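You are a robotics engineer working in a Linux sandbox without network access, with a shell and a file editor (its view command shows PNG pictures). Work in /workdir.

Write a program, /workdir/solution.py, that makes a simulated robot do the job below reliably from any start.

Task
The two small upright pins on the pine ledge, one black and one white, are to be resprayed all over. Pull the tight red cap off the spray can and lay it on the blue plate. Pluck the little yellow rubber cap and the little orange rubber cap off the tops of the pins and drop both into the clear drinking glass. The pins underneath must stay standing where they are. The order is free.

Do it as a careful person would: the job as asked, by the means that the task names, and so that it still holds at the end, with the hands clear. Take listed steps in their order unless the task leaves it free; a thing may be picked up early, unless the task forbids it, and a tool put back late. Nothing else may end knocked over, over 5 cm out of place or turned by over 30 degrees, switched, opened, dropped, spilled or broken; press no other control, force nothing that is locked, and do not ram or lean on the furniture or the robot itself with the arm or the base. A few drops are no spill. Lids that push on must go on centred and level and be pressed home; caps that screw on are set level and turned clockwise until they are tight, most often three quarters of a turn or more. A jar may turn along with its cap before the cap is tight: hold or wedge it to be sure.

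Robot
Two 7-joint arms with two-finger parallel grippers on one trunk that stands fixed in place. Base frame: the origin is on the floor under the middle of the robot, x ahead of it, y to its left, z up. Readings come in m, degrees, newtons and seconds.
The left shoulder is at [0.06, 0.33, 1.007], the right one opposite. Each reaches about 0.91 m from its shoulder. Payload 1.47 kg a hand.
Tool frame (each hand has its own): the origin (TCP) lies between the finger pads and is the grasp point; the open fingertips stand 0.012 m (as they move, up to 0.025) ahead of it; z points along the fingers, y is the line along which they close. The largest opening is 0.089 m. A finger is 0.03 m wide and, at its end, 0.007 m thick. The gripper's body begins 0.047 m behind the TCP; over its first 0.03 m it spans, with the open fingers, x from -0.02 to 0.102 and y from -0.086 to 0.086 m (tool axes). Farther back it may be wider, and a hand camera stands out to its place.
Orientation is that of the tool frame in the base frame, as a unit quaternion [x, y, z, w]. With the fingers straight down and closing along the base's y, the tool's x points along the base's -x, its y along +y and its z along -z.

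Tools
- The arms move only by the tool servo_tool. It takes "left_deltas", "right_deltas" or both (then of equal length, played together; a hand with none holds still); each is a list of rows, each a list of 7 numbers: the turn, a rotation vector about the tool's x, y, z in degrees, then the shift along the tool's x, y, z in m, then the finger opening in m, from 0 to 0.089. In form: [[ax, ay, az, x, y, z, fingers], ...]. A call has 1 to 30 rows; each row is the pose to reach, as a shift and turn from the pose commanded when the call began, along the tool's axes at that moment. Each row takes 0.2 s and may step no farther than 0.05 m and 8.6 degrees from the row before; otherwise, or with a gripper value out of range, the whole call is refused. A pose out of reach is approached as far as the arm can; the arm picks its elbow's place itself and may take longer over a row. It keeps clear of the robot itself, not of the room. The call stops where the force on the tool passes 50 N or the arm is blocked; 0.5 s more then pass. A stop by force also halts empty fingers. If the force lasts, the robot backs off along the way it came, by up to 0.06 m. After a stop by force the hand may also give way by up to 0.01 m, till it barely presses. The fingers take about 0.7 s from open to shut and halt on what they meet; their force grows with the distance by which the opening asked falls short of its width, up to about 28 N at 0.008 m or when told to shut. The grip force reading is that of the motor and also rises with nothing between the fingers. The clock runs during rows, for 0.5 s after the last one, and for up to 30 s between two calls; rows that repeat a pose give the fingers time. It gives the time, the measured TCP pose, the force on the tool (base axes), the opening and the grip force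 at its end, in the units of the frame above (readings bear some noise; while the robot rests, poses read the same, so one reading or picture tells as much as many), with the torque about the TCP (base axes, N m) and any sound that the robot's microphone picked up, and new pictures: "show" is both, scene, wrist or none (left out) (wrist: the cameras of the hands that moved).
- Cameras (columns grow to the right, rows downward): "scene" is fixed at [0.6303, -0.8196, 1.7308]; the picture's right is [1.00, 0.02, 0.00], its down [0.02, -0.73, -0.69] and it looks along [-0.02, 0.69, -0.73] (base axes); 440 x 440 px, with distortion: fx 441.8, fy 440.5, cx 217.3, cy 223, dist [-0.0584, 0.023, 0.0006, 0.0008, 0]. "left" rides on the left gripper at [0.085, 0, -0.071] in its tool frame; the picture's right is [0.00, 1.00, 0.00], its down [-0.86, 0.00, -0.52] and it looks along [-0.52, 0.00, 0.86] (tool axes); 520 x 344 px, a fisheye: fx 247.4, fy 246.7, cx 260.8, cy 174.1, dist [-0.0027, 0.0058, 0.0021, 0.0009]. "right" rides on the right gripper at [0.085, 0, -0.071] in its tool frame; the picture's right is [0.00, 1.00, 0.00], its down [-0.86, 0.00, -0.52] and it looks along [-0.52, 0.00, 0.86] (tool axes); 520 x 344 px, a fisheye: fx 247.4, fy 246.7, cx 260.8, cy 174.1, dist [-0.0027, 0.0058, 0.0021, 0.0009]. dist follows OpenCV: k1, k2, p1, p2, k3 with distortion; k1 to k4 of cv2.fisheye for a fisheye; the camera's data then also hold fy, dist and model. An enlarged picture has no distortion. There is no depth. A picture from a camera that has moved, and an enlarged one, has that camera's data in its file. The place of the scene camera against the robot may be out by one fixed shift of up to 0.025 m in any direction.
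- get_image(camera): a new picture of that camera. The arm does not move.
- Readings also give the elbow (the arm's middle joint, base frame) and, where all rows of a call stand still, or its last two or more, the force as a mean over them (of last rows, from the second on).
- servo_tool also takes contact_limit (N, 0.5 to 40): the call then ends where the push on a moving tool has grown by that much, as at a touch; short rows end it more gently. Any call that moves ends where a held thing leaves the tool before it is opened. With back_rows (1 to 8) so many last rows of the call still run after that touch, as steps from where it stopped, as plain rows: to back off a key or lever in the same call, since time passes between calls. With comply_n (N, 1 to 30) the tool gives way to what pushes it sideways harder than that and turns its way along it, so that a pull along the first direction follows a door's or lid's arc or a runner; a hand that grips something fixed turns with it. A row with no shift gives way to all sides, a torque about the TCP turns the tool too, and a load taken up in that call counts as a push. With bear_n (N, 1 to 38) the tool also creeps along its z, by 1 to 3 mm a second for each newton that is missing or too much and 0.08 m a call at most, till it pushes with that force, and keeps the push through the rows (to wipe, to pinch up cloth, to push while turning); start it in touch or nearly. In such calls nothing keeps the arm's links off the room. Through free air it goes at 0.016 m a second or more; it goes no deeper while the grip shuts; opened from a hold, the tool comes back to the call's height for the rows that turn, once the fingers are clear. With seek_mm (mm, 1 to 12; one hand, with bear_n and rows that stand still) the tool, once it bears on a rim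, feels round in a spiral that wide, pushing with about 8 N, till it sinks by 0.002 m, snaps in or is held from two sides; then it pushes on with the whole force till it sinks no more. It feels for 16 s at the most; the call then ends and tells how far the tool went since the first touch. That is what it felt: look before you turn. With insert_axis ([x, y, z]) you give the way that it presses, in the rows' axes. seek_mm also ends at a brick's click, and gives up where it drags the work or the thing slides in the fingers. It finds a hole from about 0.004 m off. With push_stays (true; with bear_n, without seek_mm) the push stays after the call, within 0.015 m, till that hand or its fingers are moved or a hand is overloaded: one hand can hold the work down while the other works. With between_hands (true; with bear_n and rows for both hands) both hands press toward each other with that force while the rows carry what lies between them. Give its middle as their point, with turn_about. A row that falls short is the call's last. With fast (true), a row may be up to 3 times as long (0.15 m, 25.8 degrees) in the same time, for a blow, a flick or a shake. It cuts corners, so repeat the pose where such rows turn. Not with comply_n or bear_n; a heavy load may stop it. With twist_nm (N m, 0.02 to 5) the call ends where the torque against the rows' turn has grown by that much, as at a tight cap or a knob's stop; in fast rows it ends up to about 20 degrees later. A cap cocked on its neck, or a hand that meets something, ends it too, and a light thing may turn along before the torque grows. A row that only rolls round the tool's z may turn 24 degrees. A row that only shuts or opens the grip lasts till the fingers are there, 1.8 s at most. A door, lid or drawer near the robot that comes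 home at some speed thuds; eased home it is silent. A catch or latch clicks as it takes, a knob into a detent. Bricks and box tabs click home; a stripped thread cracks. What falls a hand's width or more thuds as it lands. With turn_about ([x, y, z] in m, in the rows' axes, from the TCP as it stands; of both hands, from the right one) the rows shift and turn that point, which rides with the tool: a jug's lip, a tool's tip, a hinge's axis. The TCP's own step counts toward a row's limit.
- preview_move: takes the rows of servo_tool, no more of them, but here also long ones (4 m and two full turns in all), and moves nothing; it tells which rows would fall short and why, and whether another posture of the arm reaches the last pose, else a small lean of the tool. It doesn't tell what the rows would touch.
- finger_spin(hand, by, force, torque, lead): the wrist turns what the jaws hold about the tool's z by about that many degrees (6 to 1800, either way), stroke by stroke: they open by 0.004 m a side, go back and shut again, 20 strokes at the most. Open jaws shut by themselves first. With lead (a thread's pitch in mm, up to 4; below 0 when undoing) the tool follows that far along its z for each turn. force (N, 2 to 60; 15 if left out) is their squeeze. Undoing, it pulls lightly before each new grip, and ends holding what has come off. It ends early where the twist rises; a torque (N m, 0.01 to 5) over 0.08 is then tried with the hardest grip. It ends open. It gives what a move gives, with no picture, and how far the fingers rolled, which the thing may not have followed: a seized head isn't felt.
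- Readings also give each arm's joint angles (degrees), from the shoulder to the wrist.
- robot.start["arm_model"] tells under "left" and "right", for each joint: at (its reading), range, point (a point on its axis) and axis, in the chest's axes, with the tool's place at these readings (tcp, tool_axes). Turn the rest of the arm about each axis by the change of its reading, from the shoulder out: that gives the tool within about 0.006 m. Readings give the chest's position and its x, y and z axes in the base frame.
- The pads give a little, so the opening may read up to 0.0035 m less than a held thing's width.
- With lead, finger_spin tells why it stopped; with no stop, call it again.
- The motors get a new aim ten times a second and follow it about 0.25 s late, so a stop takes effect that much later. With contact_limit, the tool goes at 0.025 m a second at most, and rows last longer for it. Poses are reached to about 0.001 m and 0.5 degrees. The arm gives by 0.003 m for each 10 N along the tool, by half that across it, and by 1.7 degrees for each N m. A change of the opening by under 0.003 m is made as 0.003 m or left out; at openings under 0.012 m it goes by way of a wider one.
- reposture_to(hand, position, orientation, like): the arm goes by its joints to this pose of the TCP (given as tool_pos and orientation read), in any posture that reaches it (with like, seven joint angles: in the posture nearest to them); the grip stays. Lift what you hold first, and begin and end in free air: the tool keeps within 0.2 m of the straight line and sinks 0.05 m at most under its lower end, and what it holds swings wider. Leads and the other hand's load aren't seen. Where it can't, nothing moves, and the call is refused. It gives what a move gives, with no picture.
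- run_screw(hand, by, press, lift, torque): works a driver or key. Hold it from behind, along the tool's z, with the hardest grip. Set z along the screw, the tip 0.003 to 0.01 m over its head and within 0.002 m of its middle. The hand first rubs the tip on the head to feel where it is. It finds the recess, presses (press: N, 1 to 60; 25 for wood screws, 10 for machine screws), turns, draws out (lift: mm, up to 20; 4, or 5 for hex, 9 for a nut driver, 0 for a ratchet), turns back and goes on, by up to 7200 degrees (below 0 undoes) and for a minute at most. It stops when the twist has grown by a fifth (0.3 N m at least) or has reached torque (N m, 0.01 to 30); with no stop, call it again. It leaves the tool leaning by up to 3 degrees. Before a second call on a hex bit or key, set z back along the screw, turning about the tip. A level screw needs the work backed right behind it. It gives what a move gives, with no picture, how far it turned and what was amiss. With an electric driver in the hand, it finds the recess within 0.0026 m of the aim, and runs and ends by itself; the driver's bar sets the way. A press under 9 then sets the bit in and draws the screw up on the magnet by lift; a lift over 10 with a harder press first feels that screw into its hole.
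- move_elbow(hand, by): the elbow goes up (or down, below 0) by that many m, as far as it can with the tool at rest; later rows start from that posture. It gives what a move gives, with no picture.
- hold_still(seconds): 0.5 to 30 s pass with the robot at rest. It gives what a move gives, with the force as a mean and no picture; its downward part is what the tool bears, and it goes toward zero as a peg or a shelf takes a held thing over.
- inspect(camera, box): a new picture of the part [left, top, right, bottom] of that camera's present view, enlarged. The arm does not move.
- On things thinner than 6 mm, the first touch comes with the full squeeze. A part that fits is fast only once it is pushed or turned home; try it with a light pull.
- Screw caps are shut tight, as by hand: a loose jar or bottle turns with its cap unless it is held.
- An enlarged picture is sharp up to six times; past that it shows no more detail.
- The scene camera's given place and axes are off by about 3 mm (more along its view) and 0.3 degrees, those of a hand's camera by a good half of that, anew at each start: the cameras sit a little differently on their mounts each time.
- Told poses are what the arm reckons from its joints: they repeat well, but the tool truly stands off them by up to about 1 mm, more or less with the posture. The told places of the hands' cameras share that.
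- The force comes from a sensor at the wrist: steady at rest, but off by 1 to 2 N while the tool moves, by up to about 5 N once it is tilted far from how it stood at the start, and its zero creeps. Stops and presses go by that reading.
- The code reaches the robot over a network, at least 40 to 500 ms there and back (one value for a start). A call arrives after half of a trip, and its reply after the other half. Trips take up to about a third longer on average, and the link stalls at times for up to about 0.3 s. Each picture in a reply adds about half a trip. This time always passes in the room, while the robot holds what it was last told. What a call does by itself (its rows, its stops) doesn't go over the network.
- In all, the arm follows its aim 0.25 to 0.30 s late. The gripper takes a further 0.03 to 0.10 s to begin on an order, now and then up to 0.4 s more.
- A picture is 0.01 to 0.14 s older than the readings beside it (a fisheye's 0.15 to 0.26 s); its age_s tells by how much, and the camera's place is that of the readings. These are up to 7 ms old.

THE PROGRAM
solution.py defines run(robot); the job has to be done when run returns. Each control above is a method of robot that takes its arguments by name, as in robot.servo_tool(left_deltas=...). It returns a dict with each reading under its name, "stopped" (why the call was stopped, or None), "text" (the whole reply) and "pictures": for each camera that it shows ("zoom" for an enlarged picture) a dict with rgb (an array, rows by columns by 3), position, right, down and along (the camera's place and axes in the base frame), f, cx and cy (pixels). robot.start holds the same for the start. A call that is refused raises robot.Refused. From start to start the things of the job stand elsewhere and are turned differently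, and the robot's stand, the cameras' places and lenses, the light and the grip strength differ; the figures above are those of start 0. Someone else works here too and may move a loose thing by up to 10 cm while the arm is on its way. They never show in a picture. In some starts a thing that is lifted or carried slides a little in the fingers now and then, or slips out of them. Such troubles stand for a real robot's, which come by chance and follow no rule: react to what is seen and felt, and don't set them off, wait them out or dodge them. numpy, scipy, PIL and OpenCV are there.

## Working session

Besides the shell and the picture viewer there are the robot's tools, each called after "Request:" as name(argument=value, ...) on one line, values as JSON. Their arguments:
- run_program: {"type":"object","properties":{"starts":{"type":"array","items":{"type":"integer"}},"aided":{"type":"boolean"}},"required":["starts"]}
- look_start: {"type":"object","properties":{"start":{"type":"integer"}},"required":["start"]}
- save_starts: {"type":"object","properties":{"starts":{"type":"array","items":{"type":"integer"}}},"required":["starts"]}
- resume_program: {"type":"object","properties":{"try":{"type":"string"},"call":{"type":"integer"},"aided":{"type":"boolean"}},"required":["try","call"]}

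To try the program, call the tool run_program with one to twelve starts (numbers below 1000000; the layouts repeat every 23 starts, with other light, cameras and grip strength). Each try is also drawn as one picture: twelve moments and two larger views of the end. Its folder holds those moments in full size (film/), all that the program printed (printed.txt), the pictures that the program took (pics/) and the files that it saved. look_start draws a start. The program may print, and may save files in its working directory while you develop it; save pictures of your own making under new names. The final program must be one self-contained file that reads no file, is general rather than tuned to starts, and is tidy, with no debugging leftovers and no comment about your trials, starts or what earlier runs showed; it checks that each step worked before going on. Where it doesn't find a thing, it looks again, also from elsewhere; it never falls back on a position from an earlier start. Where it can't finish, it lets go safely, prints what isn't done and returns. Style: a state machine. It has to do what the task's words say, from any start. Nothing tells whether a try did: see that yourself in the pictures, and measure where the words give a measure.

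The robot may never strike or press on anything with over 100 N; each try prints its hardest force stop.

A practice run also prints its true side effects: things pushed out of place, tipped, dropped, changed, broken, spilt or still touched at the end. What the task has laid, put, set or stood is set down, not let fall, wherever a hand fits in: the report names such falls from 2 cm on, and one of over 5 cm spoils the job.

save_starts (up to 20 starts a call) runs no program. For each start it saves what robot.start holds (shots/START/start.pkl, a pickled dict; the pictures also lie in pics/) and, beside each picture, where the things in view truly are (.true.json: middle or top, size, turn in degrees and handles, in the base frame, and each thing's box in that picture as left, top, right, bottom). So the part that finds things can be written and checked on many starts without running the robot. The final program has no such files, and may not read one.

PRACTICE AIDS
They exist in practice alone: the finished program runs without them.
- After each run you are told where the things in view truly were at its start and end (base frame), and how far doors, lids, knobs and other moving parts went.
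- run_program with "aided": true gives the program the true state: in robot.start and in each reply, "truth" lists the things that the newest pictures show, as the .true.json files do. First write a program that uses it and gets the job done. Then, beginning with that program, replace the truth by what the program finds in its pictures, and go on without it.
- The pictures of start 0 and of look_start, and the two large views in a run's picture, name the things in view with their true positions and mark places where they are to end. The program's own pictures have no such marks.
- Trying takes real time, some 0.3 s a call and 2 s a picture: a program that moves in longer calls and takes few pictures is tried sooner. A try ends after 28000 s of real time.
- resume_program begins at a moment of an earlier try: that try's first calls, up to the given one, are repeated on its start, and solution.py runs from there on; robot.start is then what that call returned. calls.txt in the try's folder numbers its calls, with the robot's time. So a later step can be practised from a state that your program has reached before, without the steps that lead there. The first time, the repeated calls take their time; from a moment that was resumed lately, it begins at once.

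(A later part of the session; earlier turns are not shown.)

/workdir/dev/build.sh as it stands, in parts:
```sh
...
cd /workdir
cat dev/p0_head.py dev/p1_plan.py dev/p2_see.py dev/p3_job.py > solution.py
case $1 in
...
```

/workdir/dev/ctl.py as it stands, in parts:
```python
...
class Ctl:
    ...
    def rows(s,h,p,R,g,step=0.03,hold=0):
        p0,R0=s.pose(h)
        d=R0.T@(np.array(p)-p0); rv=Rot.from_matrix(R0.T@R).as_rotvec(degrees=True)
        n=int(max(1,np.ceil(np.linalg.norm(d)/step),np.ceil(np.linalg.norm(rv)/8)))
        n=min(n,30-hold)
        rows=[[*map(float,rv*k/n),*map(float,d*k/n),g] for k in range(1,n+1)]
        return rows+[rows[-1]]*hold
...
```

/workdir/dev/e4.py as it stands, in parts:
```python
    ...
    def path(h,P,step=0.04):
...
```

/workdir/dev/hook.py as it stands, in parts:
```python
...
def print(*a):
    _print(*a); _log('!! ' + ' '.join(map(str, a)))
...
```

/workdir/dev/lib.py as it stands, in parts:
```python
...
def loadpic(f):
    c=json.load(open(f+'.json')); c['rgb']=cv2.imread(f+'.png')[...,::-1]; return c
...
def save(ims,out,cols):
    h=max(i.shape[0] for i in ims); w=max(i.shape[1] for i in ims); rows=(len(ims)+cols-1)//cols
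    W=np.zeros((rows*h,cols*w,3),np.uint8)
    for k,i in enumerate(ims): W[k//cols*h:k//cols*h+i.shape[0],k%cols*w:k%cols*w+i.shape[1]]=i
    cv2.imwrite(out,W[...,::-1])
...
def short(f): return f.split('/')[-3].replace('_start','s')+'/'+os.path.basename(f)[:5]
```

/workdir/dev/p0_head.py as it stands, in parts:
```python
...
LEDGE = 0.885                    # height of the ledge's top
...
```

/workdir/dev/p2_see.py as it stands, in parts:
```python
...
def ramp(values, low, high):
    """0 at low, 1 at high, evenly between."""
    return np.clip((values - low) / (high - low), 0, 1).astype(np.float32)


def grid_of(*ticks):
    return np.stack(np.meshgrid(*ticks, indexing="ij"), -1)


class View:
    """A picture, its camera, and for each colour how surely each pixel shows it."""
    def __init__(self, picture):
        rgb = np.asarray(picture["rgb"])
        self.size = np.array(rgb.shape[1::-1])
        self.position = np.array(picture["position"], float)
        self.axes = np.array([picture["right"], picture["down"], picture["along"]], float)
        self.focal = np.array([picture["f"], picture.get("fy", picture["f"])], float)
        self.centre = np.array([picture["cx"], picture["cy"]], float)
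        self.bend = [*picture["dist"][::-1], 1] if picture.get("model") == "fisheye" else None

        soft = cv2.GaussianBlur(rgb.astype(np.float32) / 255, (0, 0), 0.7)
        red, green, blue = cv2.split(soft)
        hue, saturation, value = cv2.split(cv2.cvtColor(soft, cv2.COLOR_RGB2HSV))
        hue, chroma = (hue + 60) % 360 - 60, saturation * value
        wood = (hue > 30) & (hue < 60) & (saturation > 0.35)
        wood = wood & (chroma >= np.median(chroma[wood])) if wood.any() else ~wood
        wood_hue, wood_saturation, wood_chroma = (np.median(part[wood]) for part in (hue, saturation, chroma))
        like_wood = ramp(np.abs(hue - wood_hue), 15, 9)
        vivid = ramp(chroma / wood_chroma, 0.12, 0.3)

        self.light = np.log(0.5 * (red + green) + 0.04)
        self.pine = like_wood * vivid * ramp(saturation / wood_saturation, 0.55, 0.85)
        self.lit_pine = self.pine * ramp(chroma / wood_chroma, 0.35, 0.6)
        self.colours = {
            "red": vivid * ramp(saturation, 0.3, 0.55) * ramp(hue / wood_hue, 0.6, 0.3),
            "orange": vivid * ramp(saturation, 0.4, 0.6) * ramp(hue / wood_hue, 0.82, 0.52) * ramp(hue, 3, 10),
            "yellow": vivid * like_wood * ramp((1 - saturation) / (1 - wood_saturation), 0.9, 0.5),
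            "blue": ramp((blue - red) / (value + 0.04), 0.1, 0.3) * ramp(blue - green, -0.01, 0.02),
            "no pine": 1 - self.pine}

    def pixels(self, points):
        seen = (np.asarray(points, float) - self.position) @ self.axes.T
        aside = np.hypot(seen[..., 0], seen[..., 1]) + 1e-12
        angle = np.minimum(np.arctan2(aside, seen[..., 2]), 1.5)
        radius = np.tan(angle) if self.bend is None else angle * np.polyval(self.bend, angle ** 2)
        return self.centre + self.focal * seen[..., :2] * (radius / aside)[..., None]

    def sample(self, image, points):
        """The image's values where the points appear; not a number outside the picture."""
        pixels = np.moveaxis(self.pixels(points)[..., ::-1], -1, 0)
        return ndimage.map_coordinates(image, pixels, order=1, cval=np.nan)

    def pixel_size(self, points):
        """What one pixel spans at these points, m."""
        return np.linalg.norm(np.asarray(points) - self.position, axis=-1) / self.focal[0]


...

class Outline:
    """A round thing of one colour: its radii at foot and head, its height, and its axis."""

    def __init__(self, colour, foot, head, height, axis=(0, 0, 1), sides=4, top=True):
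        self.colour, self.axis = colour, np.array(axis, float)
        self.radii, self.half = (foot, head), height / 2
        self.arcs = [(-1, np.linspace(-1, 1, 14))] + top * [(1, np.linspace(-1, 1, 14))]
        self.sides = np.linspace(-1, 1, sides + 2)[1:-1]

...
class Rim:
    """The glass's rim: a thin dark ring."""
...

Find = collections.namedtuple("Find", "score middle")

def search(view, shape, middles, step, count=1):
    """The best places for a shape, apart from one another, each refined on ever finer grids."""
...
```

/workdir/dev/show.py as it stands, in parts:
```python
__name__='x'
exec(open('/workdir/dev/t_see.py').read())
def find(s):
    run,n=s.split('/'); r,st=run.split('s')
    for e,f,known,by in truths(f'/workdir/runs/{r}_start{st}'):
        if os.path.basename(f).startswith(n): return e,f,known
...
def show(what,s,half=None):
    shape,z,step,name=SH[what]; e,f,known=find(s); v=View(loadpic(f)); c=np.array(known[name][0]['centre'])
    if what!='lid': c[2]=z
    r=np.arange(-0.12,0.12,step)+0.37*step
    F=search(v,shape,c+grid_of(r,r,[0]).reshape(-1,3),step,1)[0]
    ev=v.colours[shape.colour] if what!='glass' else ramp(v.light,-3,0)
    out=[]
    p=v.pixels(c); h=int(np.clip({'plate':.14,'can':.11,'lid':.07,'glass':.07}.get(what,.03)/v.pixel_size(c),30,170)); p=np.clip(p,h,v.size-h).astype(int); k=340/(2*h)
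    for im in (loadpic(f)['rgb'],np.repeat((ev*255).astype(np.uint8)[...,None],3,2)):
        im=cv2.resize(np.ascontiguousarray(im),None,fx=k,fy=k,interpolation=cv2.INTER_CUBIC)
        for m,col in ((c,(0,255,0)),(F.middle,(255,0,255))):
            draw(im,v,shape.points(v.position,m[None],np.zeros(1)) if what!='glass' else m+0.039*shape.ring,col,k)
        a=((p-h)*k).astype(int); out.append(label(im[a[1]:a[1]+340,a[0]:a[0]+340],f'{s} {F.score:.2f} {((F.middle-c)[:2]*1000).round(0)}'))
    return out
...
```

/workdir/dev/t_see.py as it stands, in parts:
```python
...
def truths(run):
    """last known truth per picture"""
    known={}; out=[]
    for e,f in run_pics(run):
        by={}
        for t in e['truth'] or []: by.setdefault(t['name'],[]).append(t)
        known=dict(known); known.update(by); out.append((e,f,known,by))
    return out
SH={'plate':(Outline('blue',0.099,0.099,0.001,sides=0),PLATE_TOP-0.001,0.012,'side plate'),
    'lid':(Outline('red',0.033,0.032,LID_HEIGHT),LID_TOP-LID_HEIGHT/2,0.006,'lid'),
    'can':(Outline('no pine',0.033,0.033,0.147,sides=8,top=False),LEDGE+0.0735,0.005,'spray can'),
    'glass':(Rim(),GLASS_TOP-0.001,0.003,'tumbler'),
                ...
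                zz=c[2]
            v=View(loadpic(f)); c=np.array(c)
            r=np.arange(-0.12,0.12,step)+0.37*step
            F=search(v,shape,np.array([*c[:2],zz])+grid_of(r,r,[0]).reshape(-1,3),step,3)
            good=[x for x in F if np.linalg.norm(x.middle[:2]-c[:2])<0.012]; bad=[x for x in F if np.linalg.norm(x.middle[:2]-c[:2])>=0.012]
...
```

View /workdir/pics/m1.png

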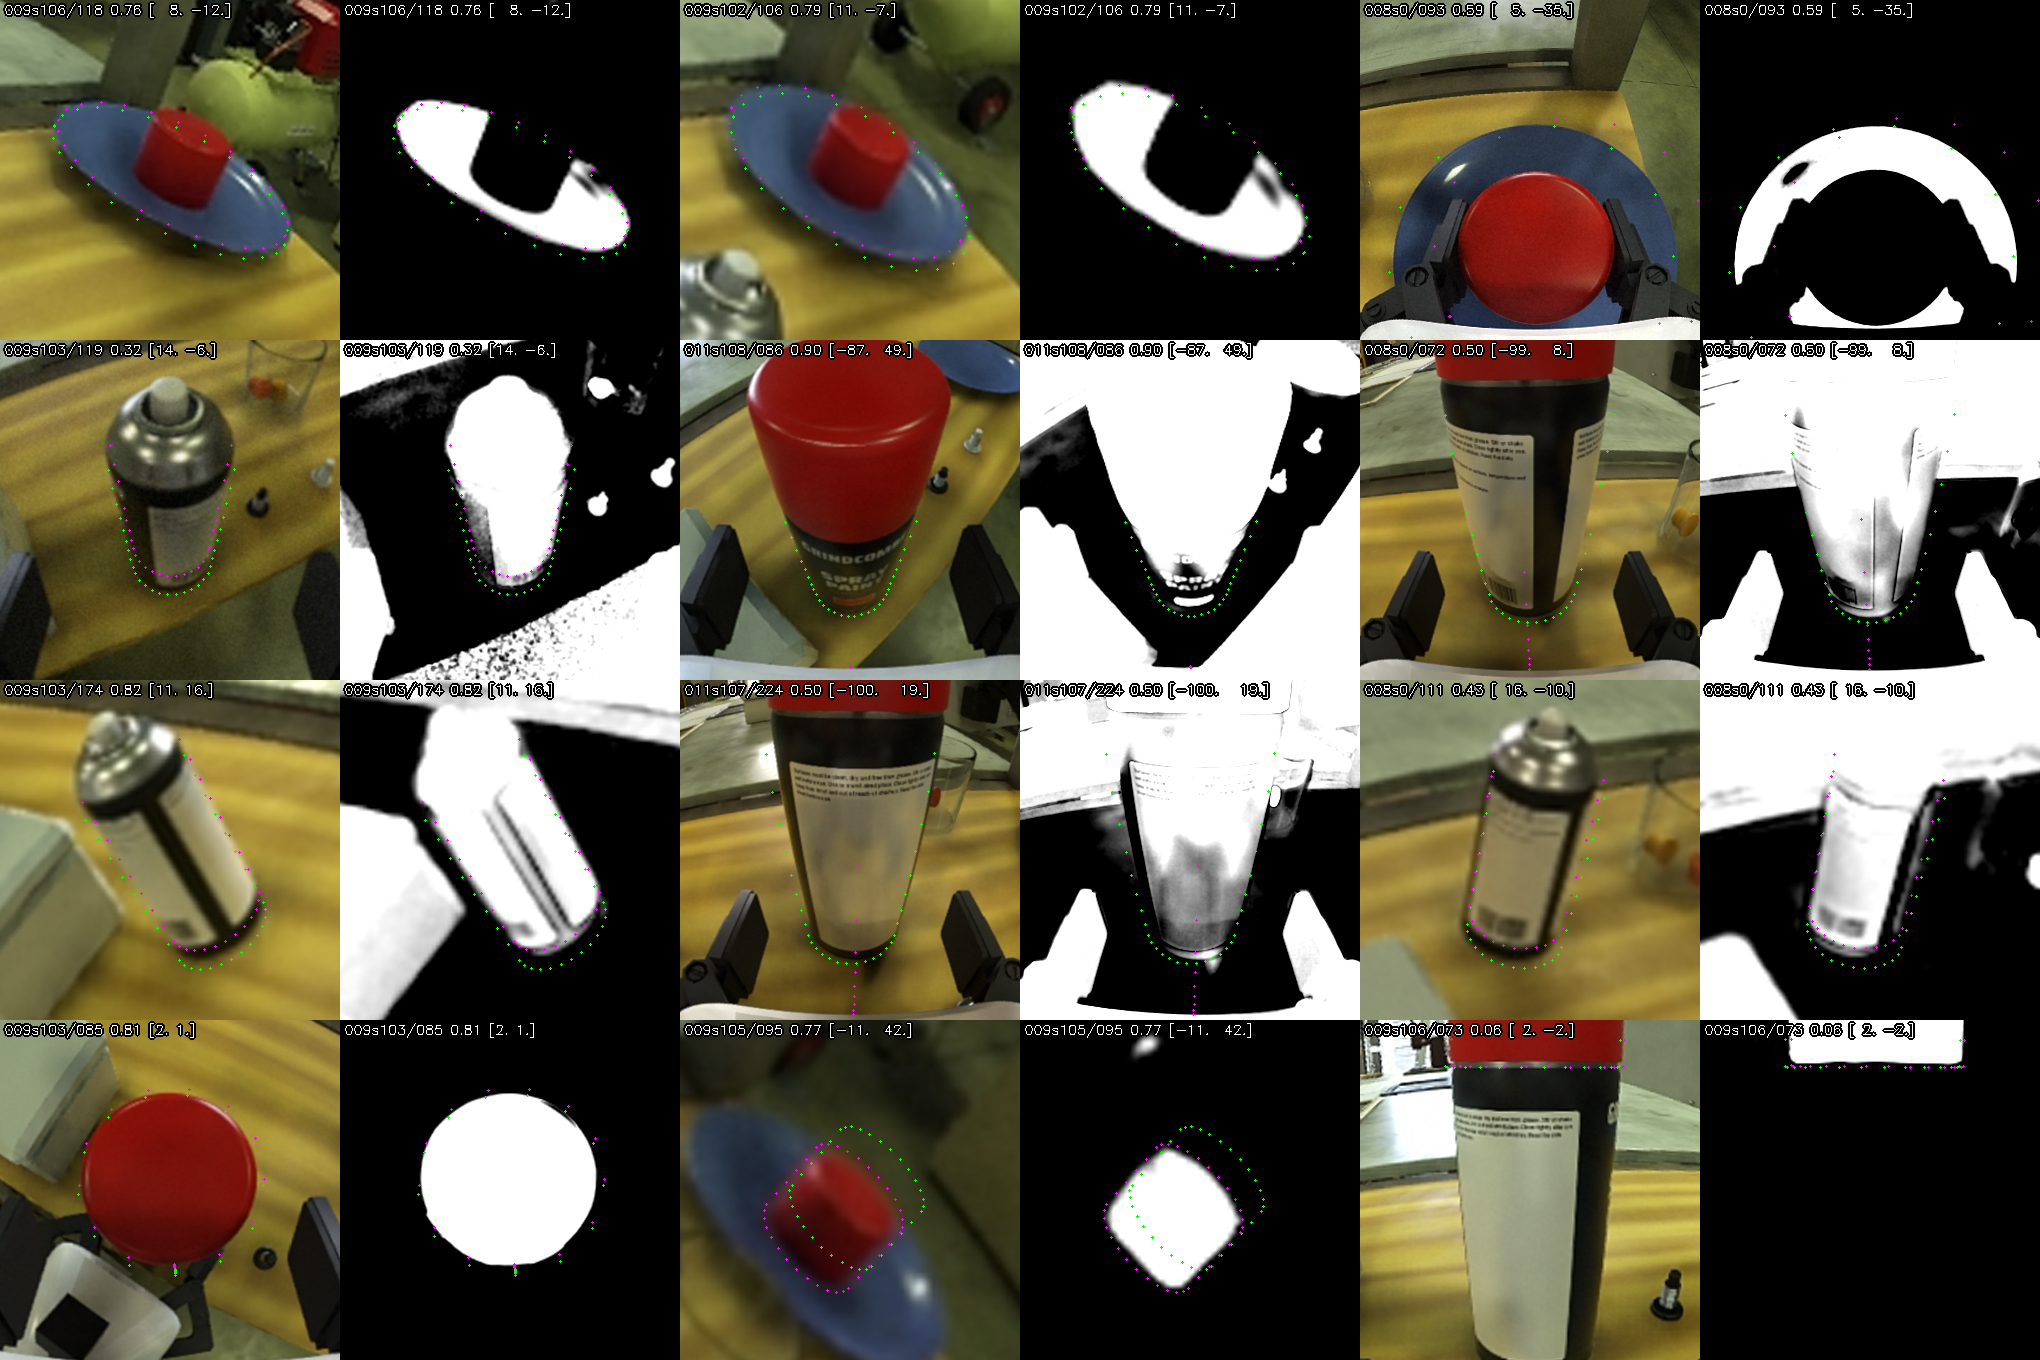

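```bash
cd /workdir; python3 - <<'E'
s=open('dev/p2_see.py').read()
a=s.index('class Outline:'); b=s.index('Find = collections')
s=s[:a]+'''TURNS = np.radians(np.arange(5, 360, 10))


class Shape:
    """A round thing of one colour: its radii at foot and head, its height, and its axis."""

    def __init__(self, colour, foot, head, height, axis=(0, 0, 1), sides=4):
        self.colour, self.axis = colour, np.array(axis, float)
        self.radii, self.half = (foot, head), height / 2
        self.sides = np.tile(np.linspace(-1, 1, 2 * sides + 1)[1::2], 2)

    def outline(self, eye, middles):
        """Points round the outline as seen from the eye, the way out at each, and their shares of its length."""
        height = (eye - middles) @ self.axis[:, None]
        facing = eye - middles - height * self.axis
        away = np.linalg.norm(facing, axis=1, keepdims=True) + 1e-9
        graze = np.arccos(np.minimum(np.mean(self.radii) / away, 1))
        ends = np.sign(height) * np.where(np.cos(TURNS) > np.cos(graze), -1, 1)
        levels = np.hstack([ends, self.sides + 0 * graze])
        angles = np.hstack([TURNS + 0 * graze, graze * np.repeat([1, -1], len(self.sides) // 2)])[..., None]
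        outward = (np.cos(angles) * facing[:, None] + np.sin(angles) * np.cross(self.axis, facing)[:, None])
        outward /= away[..., None]
        points = (middles[:, None] + np.interp(levels, [-1, 1], self.radii)[..., None] * outward
                  + self.half * levels[..., None] * self.axis)
        side = 4 * self.half * np.sin(graze) * away / np.hypot(away, height) / max(len(self.sides), 1)
        lengths = np.hstack([0 * ends + np.mean(self.radii) * 2 * np.pi / len(TURNS), side + 0 * self.sides])
        outward[:, :len(TURNS)] += 0.4 * (ends * np.abs(np.cos(TURNS)))[..., None] * self.axis
        return points, outward, lengths / lengths.sum(1, keepdims=True)

    def score(self, view, middles, step):
        """How much of the outline shows in the picture, for the thing at each of the middles."""
        points, outward, shares = self.outline(view.position, middles)
        outward *= np.maximum(1.3 * view.pixel_size(middles), max(step, 0.0012))[:, None, None]
        return (shares * np.nan_to_num(self.contrast(view, points, outward))).sum(1)

    def contrast(self, view, points, outward):
        colour = view.colours[self.colour]
        return view.sample(colour, points - outward) - view.sample(colour, points + outward)


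class CanShape(Shape):
    """The can's glossy body has no colour of its own: it shows by its edges, with no bright pine within."""

    def contrast(self, view, points, outward):
        within, outside = view.sample(view.tones, points - outward), view.sample(view.tones, points + outward)
        return np.tanh(np.linalg.norm(within - outside, axis=-1) / 0.5) - view.sample(view.lit_pine, points - 3 * outward) * 0.5


class RimShape(Shape):
    """The glass shows by its rim, a thin dark ring."""

    def score(self, view, middles, step):
        ring = np.c_[np.cos(TURNS), np.sin(TURNS), 0 * TURNS]
        margin = np.maximum(2.2 * view.pixel_size(middles), 0.0035)[:, None, None]
        within, on, outside = (view.sample(view.light, middles[:, None] + (self.radii[0] + grow) * ring)
                               for grow in (-margin, 0, margin))
        return np.tanh(np.nan_to_num(np.minimum(within, outside) - on) / 0.2).clip(-0.3).mean(1)


'''+s[b:]
s=s.replace('''        pixels = np.moveaxis(self.pixels(points)[..., ::-1], -1, 0)
        return ndimage.map_coordinates(image, pixels, order=1, cval=np.nan)
''','''        pixels = self.pixels(points).astype(np.float32)
        values = cv2.remap(image, pixels.reshape(len(pixels), -1, 2), None, cv2.INTER_LINEAR, borderValue=[np.nan] * 4)
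        return values.reshape(pixels.shape[:-1] + image.shape[2:])
''')
s=s.replace('''        self.light = np.log(0.5 * (red + green) + 0.04)
''','''        self.light = np.log(0.5 * (red + green) + 0.04)
        self.tones = np.log(soft + 0.05)
''').replace(''',
            "no pine": 1 - self.pine}''','}')
open('dev/p2_see.py','w').write(s)
s=open('dev/t_see.py').read()
s=s.replace("Outline('no pine',0.033,0.033,0.147,sides=8,top=False),LEDGE+0.0735","CanShape(None,0.033,0.033,0.15,sides=10),LEDGE+0.075").replace('Outline(','Shape(').replace('Rim()','RimShape(None,0.039,0.039,0)')
s=s.replace("            v=View(loadpic(f)); c=np.array(c)\n","            if name not in by and what in('lid','can'): continue\n            v=View(loadpic(f)); c=np.array(c)\n            if what=='can':\n                capped='lid' in known and known['lid'][0]['centre'][2]>1.05\n                h=0.199 if capped else 0.15; shape=CanShape(None,0.033,0.033,h,sides=10); zz=LEDGE+h/2\n")
s=s.replace("<0.012","<0.016").replace(">=0.012",">=0.016")
open('dev/t_see.py','w').write(s)
s=open('dev/show.py').read()
s=s.replace("shape.points(v.position,m[None],np.zeros(1)) if what!='glass' else m+0.039*shape.ring","shape.outline(v.position,m[None])[0]")
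s=s.replace("    r=np.arange","    if what=='can':\n        h=0.199 if known['lid'][0]['centre'][2]>1.05 else 0.15; shape=CanShape(None,0.033,0.033,h,sides=10); c[2]=LEDGE+h/2\n    r=np.arange")
s=s.replace("ev=v.colours[shape.colour] if what!='glass' else ramp(v.light,-3,0)","ev=v.colours[shape.colour] if shape.colour else v.lit_pine")
open('dev/show.py','w').write(s)
E
(python3 dev/t_see.py plate,lid,can > pics/a.txt 2>&1 &  python3 dev/t_see.py orange,yellow > pics/b.txt 2>&1; wait); cat pics/a.txt pics/b.txt
```

```text
== plate 362 pics 0.03 s each
  carry_can  n= 44 good q0/10/50=[0.22 0.36 0.51] bad q50/90/100=[0.   0.   0.13] err50/90/max=[ 5.3 10.4 14.7] worst 009s103/058_l 009s102/019_l
  drop_cap   n= 23 good q0/10/50=[0.   0.   0.25] bad q50/90/100=[0.   0.12 0.19] err50/90/max=[2.8 6.3 6.3] worst 009s101/038_r 009s103/027_r
  hold_can   n= 46 good q0/10/50=[0.   0.37 0.55] bad q50/90/100=[0.   0.11 0.69] err50/90/max=[ 5.1  7.9 14.9] worst 009s102/077_l 009s106/075_l
  lay_lid    n= 10 good q0/10/50=[0.45 0.45 0.51] bad q50/90/100=[0.03 0.1  0.1 ] err50/90/max=[1.3 4.7 6. ] worst 009s103/093_r 011s103/111_r
  pluck_cap  n= 50 good q0/10/50=[0.   0.28 0.6 ] bad q50/90/100=[0.  0.  0.3] err50/90/max=[2.5 5.2 6.9] worst 009s103/039_r 011s108/037_r
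  pull_lid   n= 37 good q0/10/50=[0.   0.   0.53] bad q50/90/100=[0.   0.32 0.34] err50/90/max=[4.1 5.3 6.4] worst 009s102/083_r 011s108/246_r
  survey     n=152 good q0/10/50=[0.39 0.41 0.67] bad q50/90/100=[0.   0.   0.22] err50/90/max=[ 4.1  7.7 14.3] worst 008s0/119_l 011s103/126_l
== lid 263 pics 0.03 s each
  carry_can  n= 28 good q0/10/50=[0.3  0.35 0.59] bad q50/90/100=[0.15 0.36 0.41] err50/90/max=[ 2.   4.1 10. ] worst 009s103/058_l 009s104/119_l
  drop_cap   n= 23 good q0/10/50=[0. 0. 0.] bad q50/90/100=[0.06 0.19 0.36] err50/90/max=[3.5 6.8 6.9] worst 009s101/038_r 011s103/036_r
  hold_can   n= 46 good q0/10/50=[0.   0.13 0.16] bad q50/90/100=[0.09 0.18 0.21] err50/90/max=[1.9 3.1 3.4] worst 009s106/073_l 009s106/075_l
  pluck_cap  n= 50 good q0/10/50=[0. 0. 0.] bad q50/90/100=[0.   0.06 0.19] err50/90/max=[2. 2. 2.] worst 008s0/025_r 011s108/037_r
  pull_lid   n= 37 good q0/10/50=[0.34 0.37 0.44] bad q50/90/100=[0.06 0.11 0.13] err50/90/max=[2.2 3.7 4.9] worst 011s108/151_r 011s107/230_r
  survey     n= 79 good q0/10/50=[0.49 0.52 0.7 ] bad q50/90/100=[0.18 0.27 0.34] err50/90/max=[ 4.   7.5 10.6] worst 011s108/055_r 011s108/285_r
== can 362 pics 0.05 s each
  carry_can  n= 44 good q0/10/50=[0.28 0.32 0.53] bad q50/90/100=[0.43 0.51 0.55] err50/90/max=[ 3.2  7.1 12.5] worst 009s103/056_l 009s102/017_l
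  drop_cap   n= 23 good q0/10/50=[0. 0. 0.] bad q50/90/100=[0.35 0.61 0.64] err50/90/max=[6.5 8.1 9. ] worst 009s101/038_r 011s103/036_r
  hold_can   n= 46 good q0/10/50=[0.37 0.47 0.54] bad q50/90/100=[0.45 0.54 0.64] err50/90/max=[ 5.  13.1 14.6] worst 011s107/248_l 011s103/090_l
  lay_lid    n= 10 good q0/10/50=[0. 0. 0.] bad q50/90/100=[0.1  0.17 0.21] err50/90/max=None worst 008s0/093_r 011s101/103_r
  pluck_cap  n= 50 good q0/10/50=[0.   0.12 0.4 ] bad q50/90/100=[0.33 0.44 0.49] err50/90/max=[ 4.9 12.  15.7] worst 011s103/026_r 009s106/018_r
  pull_lid   n= 37 good q0/10/50=[0.51 0.53 0.61] bad q50/90/100=[0.54 0.59 0.66] err50/90/max=[ 4.4  9.7 10.7] worst 011s107/254_r 009s103/082_r
  survey     n=152 good q0/10/50=[0.45 0.61 0.75] bad q50/90/100=[0.57 0.73 0.83] err50/90/max=[ 4.   7.6 15.9] worst 011s109/071_r 008s0/119_l
== orange 45 pics 0.06 s each
  carry_can  n=  2 good q0/10/50=[0.81 0.81 0.81] bad q50/90/100=[0.25 0.26 0.26] err50/90/max=[2.4 2.5 2.5] worst 009s102/017_l 009s102/017_l
  hold_can   n=  2 good q0/10/50=[0.7  0.71 0.72] bad q50/90/100=[0.25 0.26 0.26] err50/90/max=[5.1 5.2 5.2] worst 011s109/047_l 011s109/044_l
  pluck_cap  n= 24 good q0/10/50=[0.7  0.79 0.84] bad q50/90/100=[0.02 0.06 0.11] err50/90/max=[2.2 3.9 4.4] worst 011s108/037_r 009s106/020_r
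  pull_lid   n=  2 good q0/10/50=[0.   0.08 0.4 ] bad q50/90/100=[0. 0. 0.] err50/90/max=[1.3 1.3 1.3] worst 011s109/055_r 011s109/053_r
  survey     n= 15 good q0/10/50=[0.78 0.79 0.85] bad q50/90/100=[0.   0.16 0.23] err50/90/max=[2.5 4.8 5.6] worst 011s109/020_r 011s109/071_r
== yellow 93 pics 0.06 s each
  carry_can  n=  2 good q0/10/50=[0.69 0.7  0.71] bad q50/90/100=[0.16 0.19 0.19] err50/90/max=[1.6 1.9 1.9] worst 009s102/019_l 009s102/019_l
  drop_cap   n= 12 good q0/10/50=[0. 0. 0.] bad q50/90/100=[0.07 0.15 0.18] err50/90/max=None worst 008s0/034_r 009s105/027_r
  hold_can   n=  2 good q0/10/50=[0.64 0.64 0.64] bad q50/90/100=[0.22 0.23 0.23] err50/90/max=[3.5 3.6 3.6] worst 011s109/047_l 011s109/044_l
  pluck_cap  n= 48 good q0/10/50=[0.51 0.59 0.66] bad q50/90/100=[0.15 0.2  0.23] err50/90/max=[2.5 4.5 7. ] worst 011s108/063_r 009s106/020_r
  pull_lid   n=  2 good q0/10/50=[0.55 0.55 0.58] bad q50/90/100=[0.15 0.23 0.25] err50/90/max=[2.1 2.3 2.4] worst 011s109/053_r 011s109/053_r
  survey     n= 27 good q0/10/50=[0.22 0.58 0.67] bad q50/90/100=[0.18 0.22 0.25] err50/90/max=[3.1 6.5 8. ] worst 011s108/029_r 011s108/055_r
```

```bash
cd /workdir; python3 - <<'E'
s=open('dev/p2_see.py').read()
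a=s.index('class CanShape'); b=s.index('class RimShape')
s=s[:a]+'''class CanShape(Shape):
    """The glossy can mirrors the pine: it shows by being duller than the pine and darker than all else."""

    def contrast(self, view, points, outward):
        def drop(image):
            return np.tanh((view.sample(image, points + outward) - view.sample(image, points - outward)) / 0.5)

        on_pine = view.sample(view.pine, points + 2 * outward)
        return (on_pine * drop(view.glow) + 0.5 * (1 - on_pine) * drop(view.light).clip(0)
                - 0.3 * view.sample(view.lit_pine, points - 3 * outward))


'''+s[b:]
s=s.replace("self.tones = np.log(soft + 0.05)","self.glow = np.log(np.maximum(green - blue, 0) / wood_chroma + 0.1)")
open('dev/p2_see.py','w').write(s)
s=open('dev/t_see.py').read()
a=s.index("            F=search"); 
s=s[:a]+'''            G=np.array([*c[:2],zz])+grid_of(r,r,[0]).reshape(-1,3)
            F=search(v,shape,G,step,1)[0]
            B=search(v,shape,G[np.linalg.norm(G[:,:2]-c[:2],axis=1)>0.08],step,1)[0]
            if np.linalg.norm(B.middle[:2]-c[:2])<0.06: B=Find(0,B.middle)
            d=c[:2]-v.position[:2]; dist=np.linalg.norm(v.position-[*c[:2],zz]); d/=np.linalg.norm(d); er=(F.middle[:2]-c[:2])*1000
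            rows.append((e['state'],short(f),F.score,np.array([er@d,er@[-d[1],d[0]]]),B.score,dist))
    pickle.dump(rows,open(f'/workdir/pics/{what}.pkl','wb'))
    print('==',what,len(rows),'pics',round((time.time()-t0)/len(rows),2),'s each')
    for st in sorted({r[0] for r in rows}):
        R=[r for r in rows if r[0]==st]; ok=[r for r in R if np.linalg.norm(r[3])<15]; no=sorted([r for r in R if np.linalg.norm(r[3])>=15],key=lambda r:-r[2]); far=max(R,key=lambda r:r[4])
        out=f'  {st:10s} n={len(R):3d} ok={len(ok):3d}'
        if ok:
            er=np.array([r[3] for r in ok]); out+=f' score0/10/50={np.percentile([r[2] for r in ok],[0,10,50]).round(2)} {min(ok,key=lambda r:r[2])[1]} bias={er.mean(0).round(1)} sd={er.std(0).round(1)}'
        print(out,f'far {far[4]:.2f} {far[1]} wrong',[f'{r[1]} {r[2]:.2f}' for r in no[:2]])
'''
open('dev/t_see.py','w').write(s)
E
(python3 dev/t_see.py can,lid > pics/a.txt 2>&1 &  python3 dev/t_see.py glass,orange,yellow > pics/b.txt 2>&1; wait); cat pics/a.txt pics/b.txt
```

```text
== can 362 pics 0.11 s each
  carry_can  n= 44 ok= 41 score0/10/50=[0.07 0.12 0.25] 011s107/130_l bias=[1.9 0.2] sd=[2.6 2. ] far 0.27 011s108/086_l wrong ['009s103/229_l 0.16', '009s103/208_l 0.15']
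  drop_cap   n= 23 ok= 11 score0/10/50=[0.27 0.29 0.37] 011s107/032_r bias=[ 4.  -0.7] sd=[3.  0.9] far 0.25 009s105/027_r wrong ['011s103/036_r 0.33', '011s103/057_r 0.33']
  hold_can   n= 46 ok= 46 score0/10/50=[0.08 0.21 0.3 ] 011s107/199_l bias=[3.5 0. ] sd=[3.8 3. ] far 0.27 009s102/077_l wrong []
  lay_lid    n= 10 ok=  2 score0/10/50=[0.17 0.17 0.17] 011s101/103_r bias=[ 4.6 -0.7] sd=[1.9 0.2] far 0.09 009s104/091_r wrong ['009s104/091_r 0.09', '008s0/093_r 0.08']
  pluck_cap  n= 50 ok= 45 score0/10/50=[0.11 0.15 0.28] 011s107/047_r bias=[6.  0.1] sd=[4.  1.8] far 0.21 009s102/057_r wrong ['011s110/029_r 0.26', '011s103/028_r 0.22']
  pull_lid   n= 37 ok= 35 score0/10/50=[0.14 0.22 0.36] 009s102/085_r bias=[-3.   1.4] sd=[3.8 2.4] far 0.34 009s103/082_r wrong ['008s0/081_r 0.34', '011s110/168_r 0.24']
  survey     n=152 ok=151 score0/10/50=[0.27 0.35 0.5 ] 011s103/164_l bias=[3.8 0.6] sd=[4.  2.2] far 0.49 009s102/140_l wrong ['011s103/162_r 0.38']
== lid 263 pics 0.04 s each
  carry_can  n= 28 ok= 28 score0/10/50=[0.3  0.35 0.59] 009s103/058_l bias=[ 1.3 -0. ] sd=[2.2 1.6] far 0.18 009s102/122_l wrong []
  drop_cap   n= 23 ok=  9 score0/10/50=[0.17 0.18 0.38] 009s103/027_r bias=[-1.2 -0.1] sd=[4.6 0.8] far 0.30 011s103/036_r wrong ['011s103/036_r 0.36', '011s103/057_r 0.35']
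  hold_can   n= 46 ok= 43 score0/10/50=[0.11 0.14 0.16] 011s107/173_l bias=[ 1.8 -0.2] sd=[2.  1.5] far 0.16 009s104/075_l wrong ['009s106/075_l 0.20', '009s106/073_l 0.12']
  pluck_cap  n= 50 ok=  6 score0/10/50=[0.05 0.07 0.15] 009s106/040_r bias=[-4.  -0.2] sd=[5.1 3.1] far 0.06 009s101/048_r wrong ['011s108/037_r 0.19', '011s108/063_r 0.13']
  pull_lid   n= 37 ok= 37 score0/10/50=[0.34 0.37 0.44] 011s108/151_r bias=[-0.9 -0.2] sd=[1.6 1.9] far 0.08 011s108/186_r wrong []
  survey     n= 79 ok= 79 score0/10/50=[0.49 0.52 0.7 ] 011s108/055_r bias=[-1.9  1. ] sd=[4.  1.8] far 0.22 011s103/019_r wrong []
== glass 362 pics 0.08 s each
  carry_can  n= 44 ok= 29 score0/10/50=[0.13 0.25 0.4 ] 009s103/056_l bias=[1.7 0.3] sd=[2.4 1.5] far 0.19 011s107/271_l wrong ['011s107/271_l 0.19', '011s108/272_l 0.16']
  drop_cap   n= 23 ok= 19 score0/10/50=[0.23 0.25 0.41] 009s104/045_r bias=[0.7 0.1] sd=[1.9 1.6] far 0.17 011s108/047_r wrong ['009s104/027_r 0.19', '011s108/047_r 0.17']
  hold_can   n= 46 ok= 19 score0/10/50=[0.05 0.1  0.12] 009s101/093_l bias=[1.  1.1] sd=[3.2 2.5] far 0.19 009s101/096_l wrong ['009s101/096_l 0.19', '011s107/173_l 0.14']
  lay_lid    n= 10 ok=  3 score0/10/50=[0.15 0.15 0.16] 009s101/110_r bias=[-0.8 -1.5] sd=[2.8 0.7] far 0.10 009s104/091_r wrong ['009s104/091_r 0.10', '011s103/111_r 0.09']
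  pluck_cap  n= 50 ok= 26 score0/10/50=[0.11 0.18 0.42] 009s102/040_r bias=[0.4 0.3] sd=[4.5 2. ] far 0.16 009s103/039_r wrong ['011s107/088_r 0.25', '011s107/085_r 0.25']
  pull_lid   n= 37 ok= 35 score0/10/50=[0.24 0.44 0.57] 011s110/170_r bias=[-1.7  0.4] sd=[3.2 2.2] far 0.17 009s105/066_r wrong ['011s109/053_r 0.00', '011s109/055_r 0.00']
  survey     n=152 ok=148 score0/10/50=[0.1  0.17 0.43] 009s103/198_l bias=[0.8 1. ] sd=[3.3 1.8] far 0.26 009s106/135_r wrong ['008s0/119_l 0.15', '008s0/111_l 0.11']
== orange 45 pics 0.1 s each
  carry_can  n=  2 ok=  2 score0/10/50=[0.81 0.81 0.81] 009s102/017_l bias=[2.4 0.3] sd=[0.1 0. ] far 0.26 009s102/017_l wrong []
  hold_can   n=  2 ok=  2 score0/10/50=[0.7  0.71 0.72] 011s109/047_l bias=[-3.5  3.7] sd=[0.4 0.1] far 0.26 011s109/044_l wrong []
  pluck_cap  n= 24 ok= 24 score0/10/50=[0.7  0.79 0.84] 011s108/037_r bias=[0.1 0.5] sd=[2.  1.5] far 0.11 009s106/020_r wrong []
  pull_lid   n=  2 ok=  1 score0/10/50=[0.8 0.8 0.8] 011s109/053_r bias=[ 1.  -0.9] sd=[0. 0.] far 0.00 011s109/053_r wrong ['011s109/055_r 0.00']
  survey     n= 15 ok= 15 score0/10/50=[0.78 0.79 0.85] 011s109/020_r bias=[-0.5  0.9] sd=[2.4 1.6] far 0.23 011s109/071_r wrong []
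== yellow 93 pics 0.09 s each
  carry_can  n=  2 ok=  2 score0/10/50=[0.69 0.7  0.71] 009s102/019_l bias=[ 1.6 -0.3] sd=[0.3 0. ] far 0.19 009s102/019_l wrong []
  drop_cap   n= 12 ok=  0 far 0.18 009s105/027_r wrong ['009s105/027_r 0.18', '009s104/027_r 0.15']
  hold_can   n=  2 ok=  2 score0/10/50=[0.64 0.64 0.64] 011s109/047_l bias=[-1.5  3.2] sd=[0.4 0.1] far 0.23 011s109/044_l wrong []
  pluck_cap  n= 48 ok= 48 score0/10/50=[0.51 0.59 0.66] 011s108/063_r bias=[-0.3  0.6] sd=[2.7 1.4] far 0.23 009s106/020_r wrong []
  pull_lid   n=  2 ok=  2 score0/10/50=[0.55 0.55 0.58] 011s109/053_r bias=[ 2.1 -0.2] sd=[0.3 0.3] far 0.13 011s109/053_r wrong []
  survey     n= 27 ok= 26 score0/10/50=[0.28 0.59 0.68] 011s108/055_r bias=[1.6 1.5] sd=[2.9 1.8] far 0.25 011s108/055_r wrong ['011s108/029_r 0.22']
```

```bash
cd /workdir; sed -i 's/else v.lit_pine/else ramp(v.glow,-2.3,0.5)/' dev/show.py; python3 dev/show.py can:011s107/130 can:009s103/229 can:009s103/208 can:011s107/199 can:011s108/086 can:009s102/140 can:011s103/162 can:011s103/164 can:009s106/075
```

```text
(no output)
```

View /workdir/pics/m1.png

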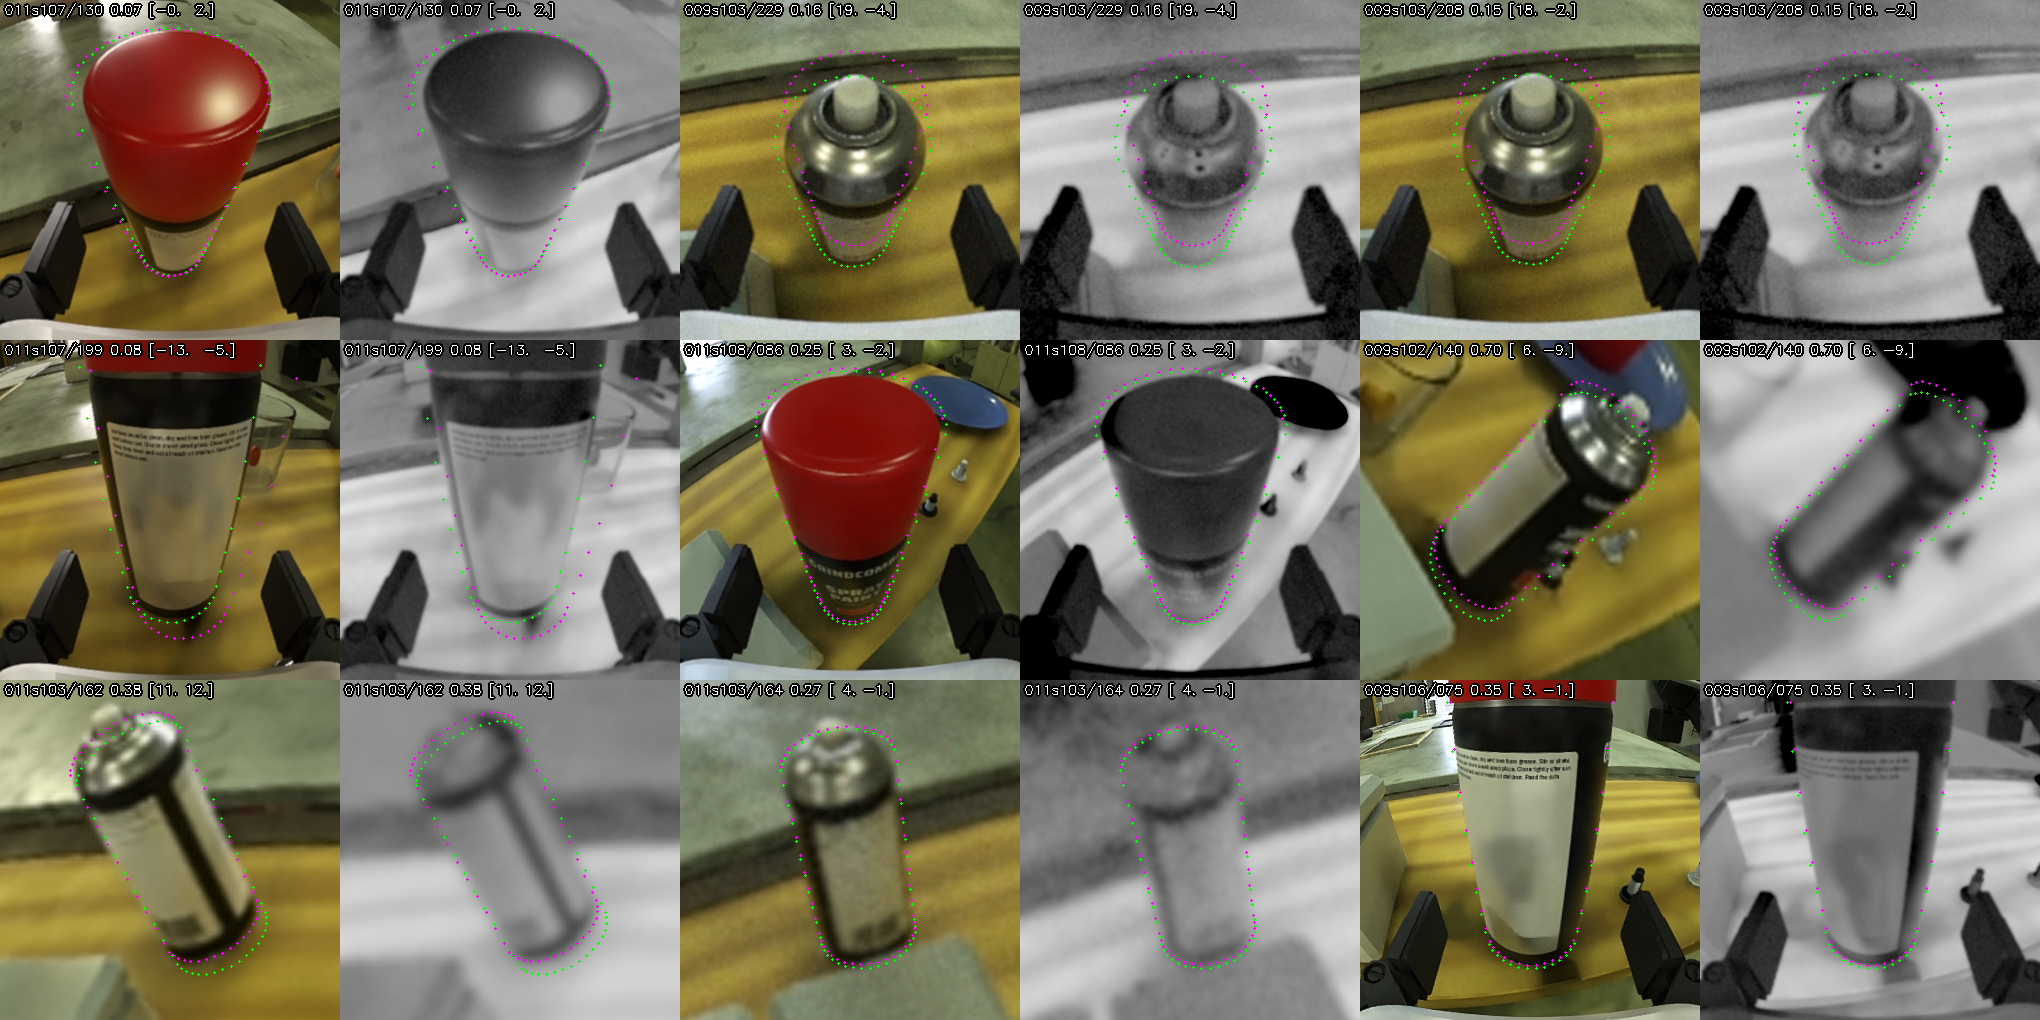

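```bash
cd /workdir; cat > dev/t_fit.py <<'E'
__name__='x'
exec(open('/workdir/dev/t_see.py').read())
D=[]
for run in sorted(glob.glob('/workdir/runs/0*_start*')):
    if not os.path.exists(run+'/piclog.json'): continue
    last=None;n={}
    for e,f,known,by in truths(run):
        n[e['state']]=n.get(e['state'],0)+1
        if e['kind']!='zoom' and n[e['state']]<=2 and e['state'] in('pull_lid','carry_can','pluck_cap','lay_lid'): D.append((e['state'],View(loadpic(f)),by))
r=np.arange(-0.006,0.0061,0.0007); G=grid_of(r,r,[0]).reshape(-1,3)
def fit(shape,items):
    S=[];E=[]
    for v,c in items:
        s=shape.score(v,c+G,0.0003); S.append(s.max()); d=(c-v.position)[:2]; d/=np.linalg.norm(d); E.append(G[s.argmax(),:2]@d*1000)
    return f'{np.mean(S):.2f}/{np.mean(E):+.1f}/{np.std(E):.1f}'
L=[(v,np.array(by['lid'][0]['centre'])) for st,v,by in D if st in('pull_lid','carry_can') and by['lid'][0]['centre'][2]>1.05]
for h in (0.048,0.050,0.052):
  for foot in (0.032,0.033): print('lid',h,foot,[fit(Shape('red',foot,head,h),[(v,c-[0,0,(0.052-h)/2]) for v,c in L]) for head in (0.028,0.029,0.030,0.031,0.032)])
P=[(v,np.array(by['side plate'][0]['centre'])+[0,0,0.009]) for st,v,by in D if st in('lay_lid','pull_lid') and 'side plate' in by]
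print('plate',[fit(Shape('blue',R,R,0.001,sides=0),P) for R in (0.096,0.097,0.098,0.099,0.1)])
for col,k in (('orange',0),):
    C=[(v,np.array(sorted([t['centre'] for t in by['masking cap']],key=lambda c:c[1])[k])) for st,v,by in D if st=='pluck_cap' and len(by.get('masking cap',[]))==2]
    for h in (0.018,0.02):
      for foot in (0.011,0.0115,0.012): print(col,h,foot,[fit(Shape(col,foot,head,h,sides=2),C) for head in (0.0075,0.0085,0.0095)])
E
python3 dev/t_fit.py
```

```text
lid 0.048 0.032 ['0.41/+1.7/2.2', '0.48/+1.6/2.3', '0.56/+0.9/2.4', '0.69/+0.2/1.6', '0.73/+0.1/1.4']
lid 0.048 0.033 ['0.41/+2.4/2.0', '0.48/+2.2/2.1', '0.55/+1.7/2.6', '0.67/+1.2/2.2', '0.70/+0.8/1.9']
lid 0.05 0.032 ['0.46/+1.4/2.2', '0.52/+0.6/2.4', '0.62/+0.2/1.9', '0.73/-0.3/1.5', '0.69/-0.3/1.6']
lid 0.05 0.033 ['0.46/+2.2/2.1', '0.52/+1.2/2.6', '0.61/+1.0/2.4', '0.71/+0.4/2.4', '0.65/+0.1/2.2']
lid 0.052 0.032 ['0.51/+0.6/2.6', '0.58/-0.3/2.4', '0.70/-0.6/1.5', '0.73/-0.7/1.6', '0.58/-1.2/2.0']
lid 0.052 0.033 ['0.51/+0.9/2.8', '0.56/+0.1/2.6', '0.66/+0.0/1.7', '0.68/-0.3/1.7', '0.53/-0.7/2.2']
plate ['0.45/-0.8/3.6', '0.49/-0.3/3.3', '0.51/+0.1/3.1', '0.49/+0.5/3.0', '0.44/+1.1/3.0']
orange 0.018 0.011 ['0.66/+0.1/2.0', '0.81/-0.6/2.1', '0.88/-1.3/2.0']
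orange 0.018 0.0115 ['0.74/+0.6/2.0', '0.85/-0.1/1.9', '0.87/-0.8/1.9']
orange 0.018 0.012 ['0.80/+0.8/2.1', '0.86/+0.1/2.0', '0.82/-0.6/2.1']
orange 0.02 0.011 ['0.71/+0.0/2.0', '0.82/-0.6/2.1', '0.84/-1.3/2.0']
orange 0.02 0.0115 ['0.77/+0.6/2.0', '0.83/-0.3/2.0', '0.80/-0.8/1.9']
orange 0.02 0.012 ['0.80/+0.7/2.1', '0.82/+0.0/2.0', '0.73/-0.8/2.3']
```

```bash
cd /workdir; cat > dev/t_band.py <<'E'
__name__='x'
exec(open('/workdir/dev/t_see.py').read())
ims=[]
for s in '009s106/075 009s101/096 011s107/199 009s103/229 009s102/122 011s103/162 009s103/177 009s104/119 009s102/140 011s103/164'.split():
    run,n=s.split('/'); r,st=run.split('s')
    for e,f,known,by in truths(f'/workdir/runs/{r}_start{st}'):
        if os.path.basename(f).startswith(n): break
    v=View(loadpic(f)); c=np.array(known['spray can'][0]['centre']); d=(v.position-c)[:2]; a0=np.arctan2(d[1],d[0])
    Z,A=np.meshgrid(np.arange(0.19,-0.012,-0.0004),a0+np.linspace(-1.3,1.3,150),indexing='ij')
    P=np.stack([c[0]+0.0322*np.cos(A),c[1]+0.0322*np.sin(A),LEDGE+Z],-1)
    im=np.nan_to_num(v.sample(loadpic(f)['rgb'].astype(np.float32),P)).astype(np.uint8)
    for z in range(0,190,10):
        y=int((0.19-z/1000)/0.0004); cv2.line(im,(0,y),(8,y),(0,255,255),1)
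        if not ims: cv2.putText(im,str(z),(10,y+4),0,0.35,(0,255,255),1)
    ims.append(im)
save(ims,'/workdir/pics/m1.png',10)
E
python3 dev/t_band.py
```

```text
(no output)
```

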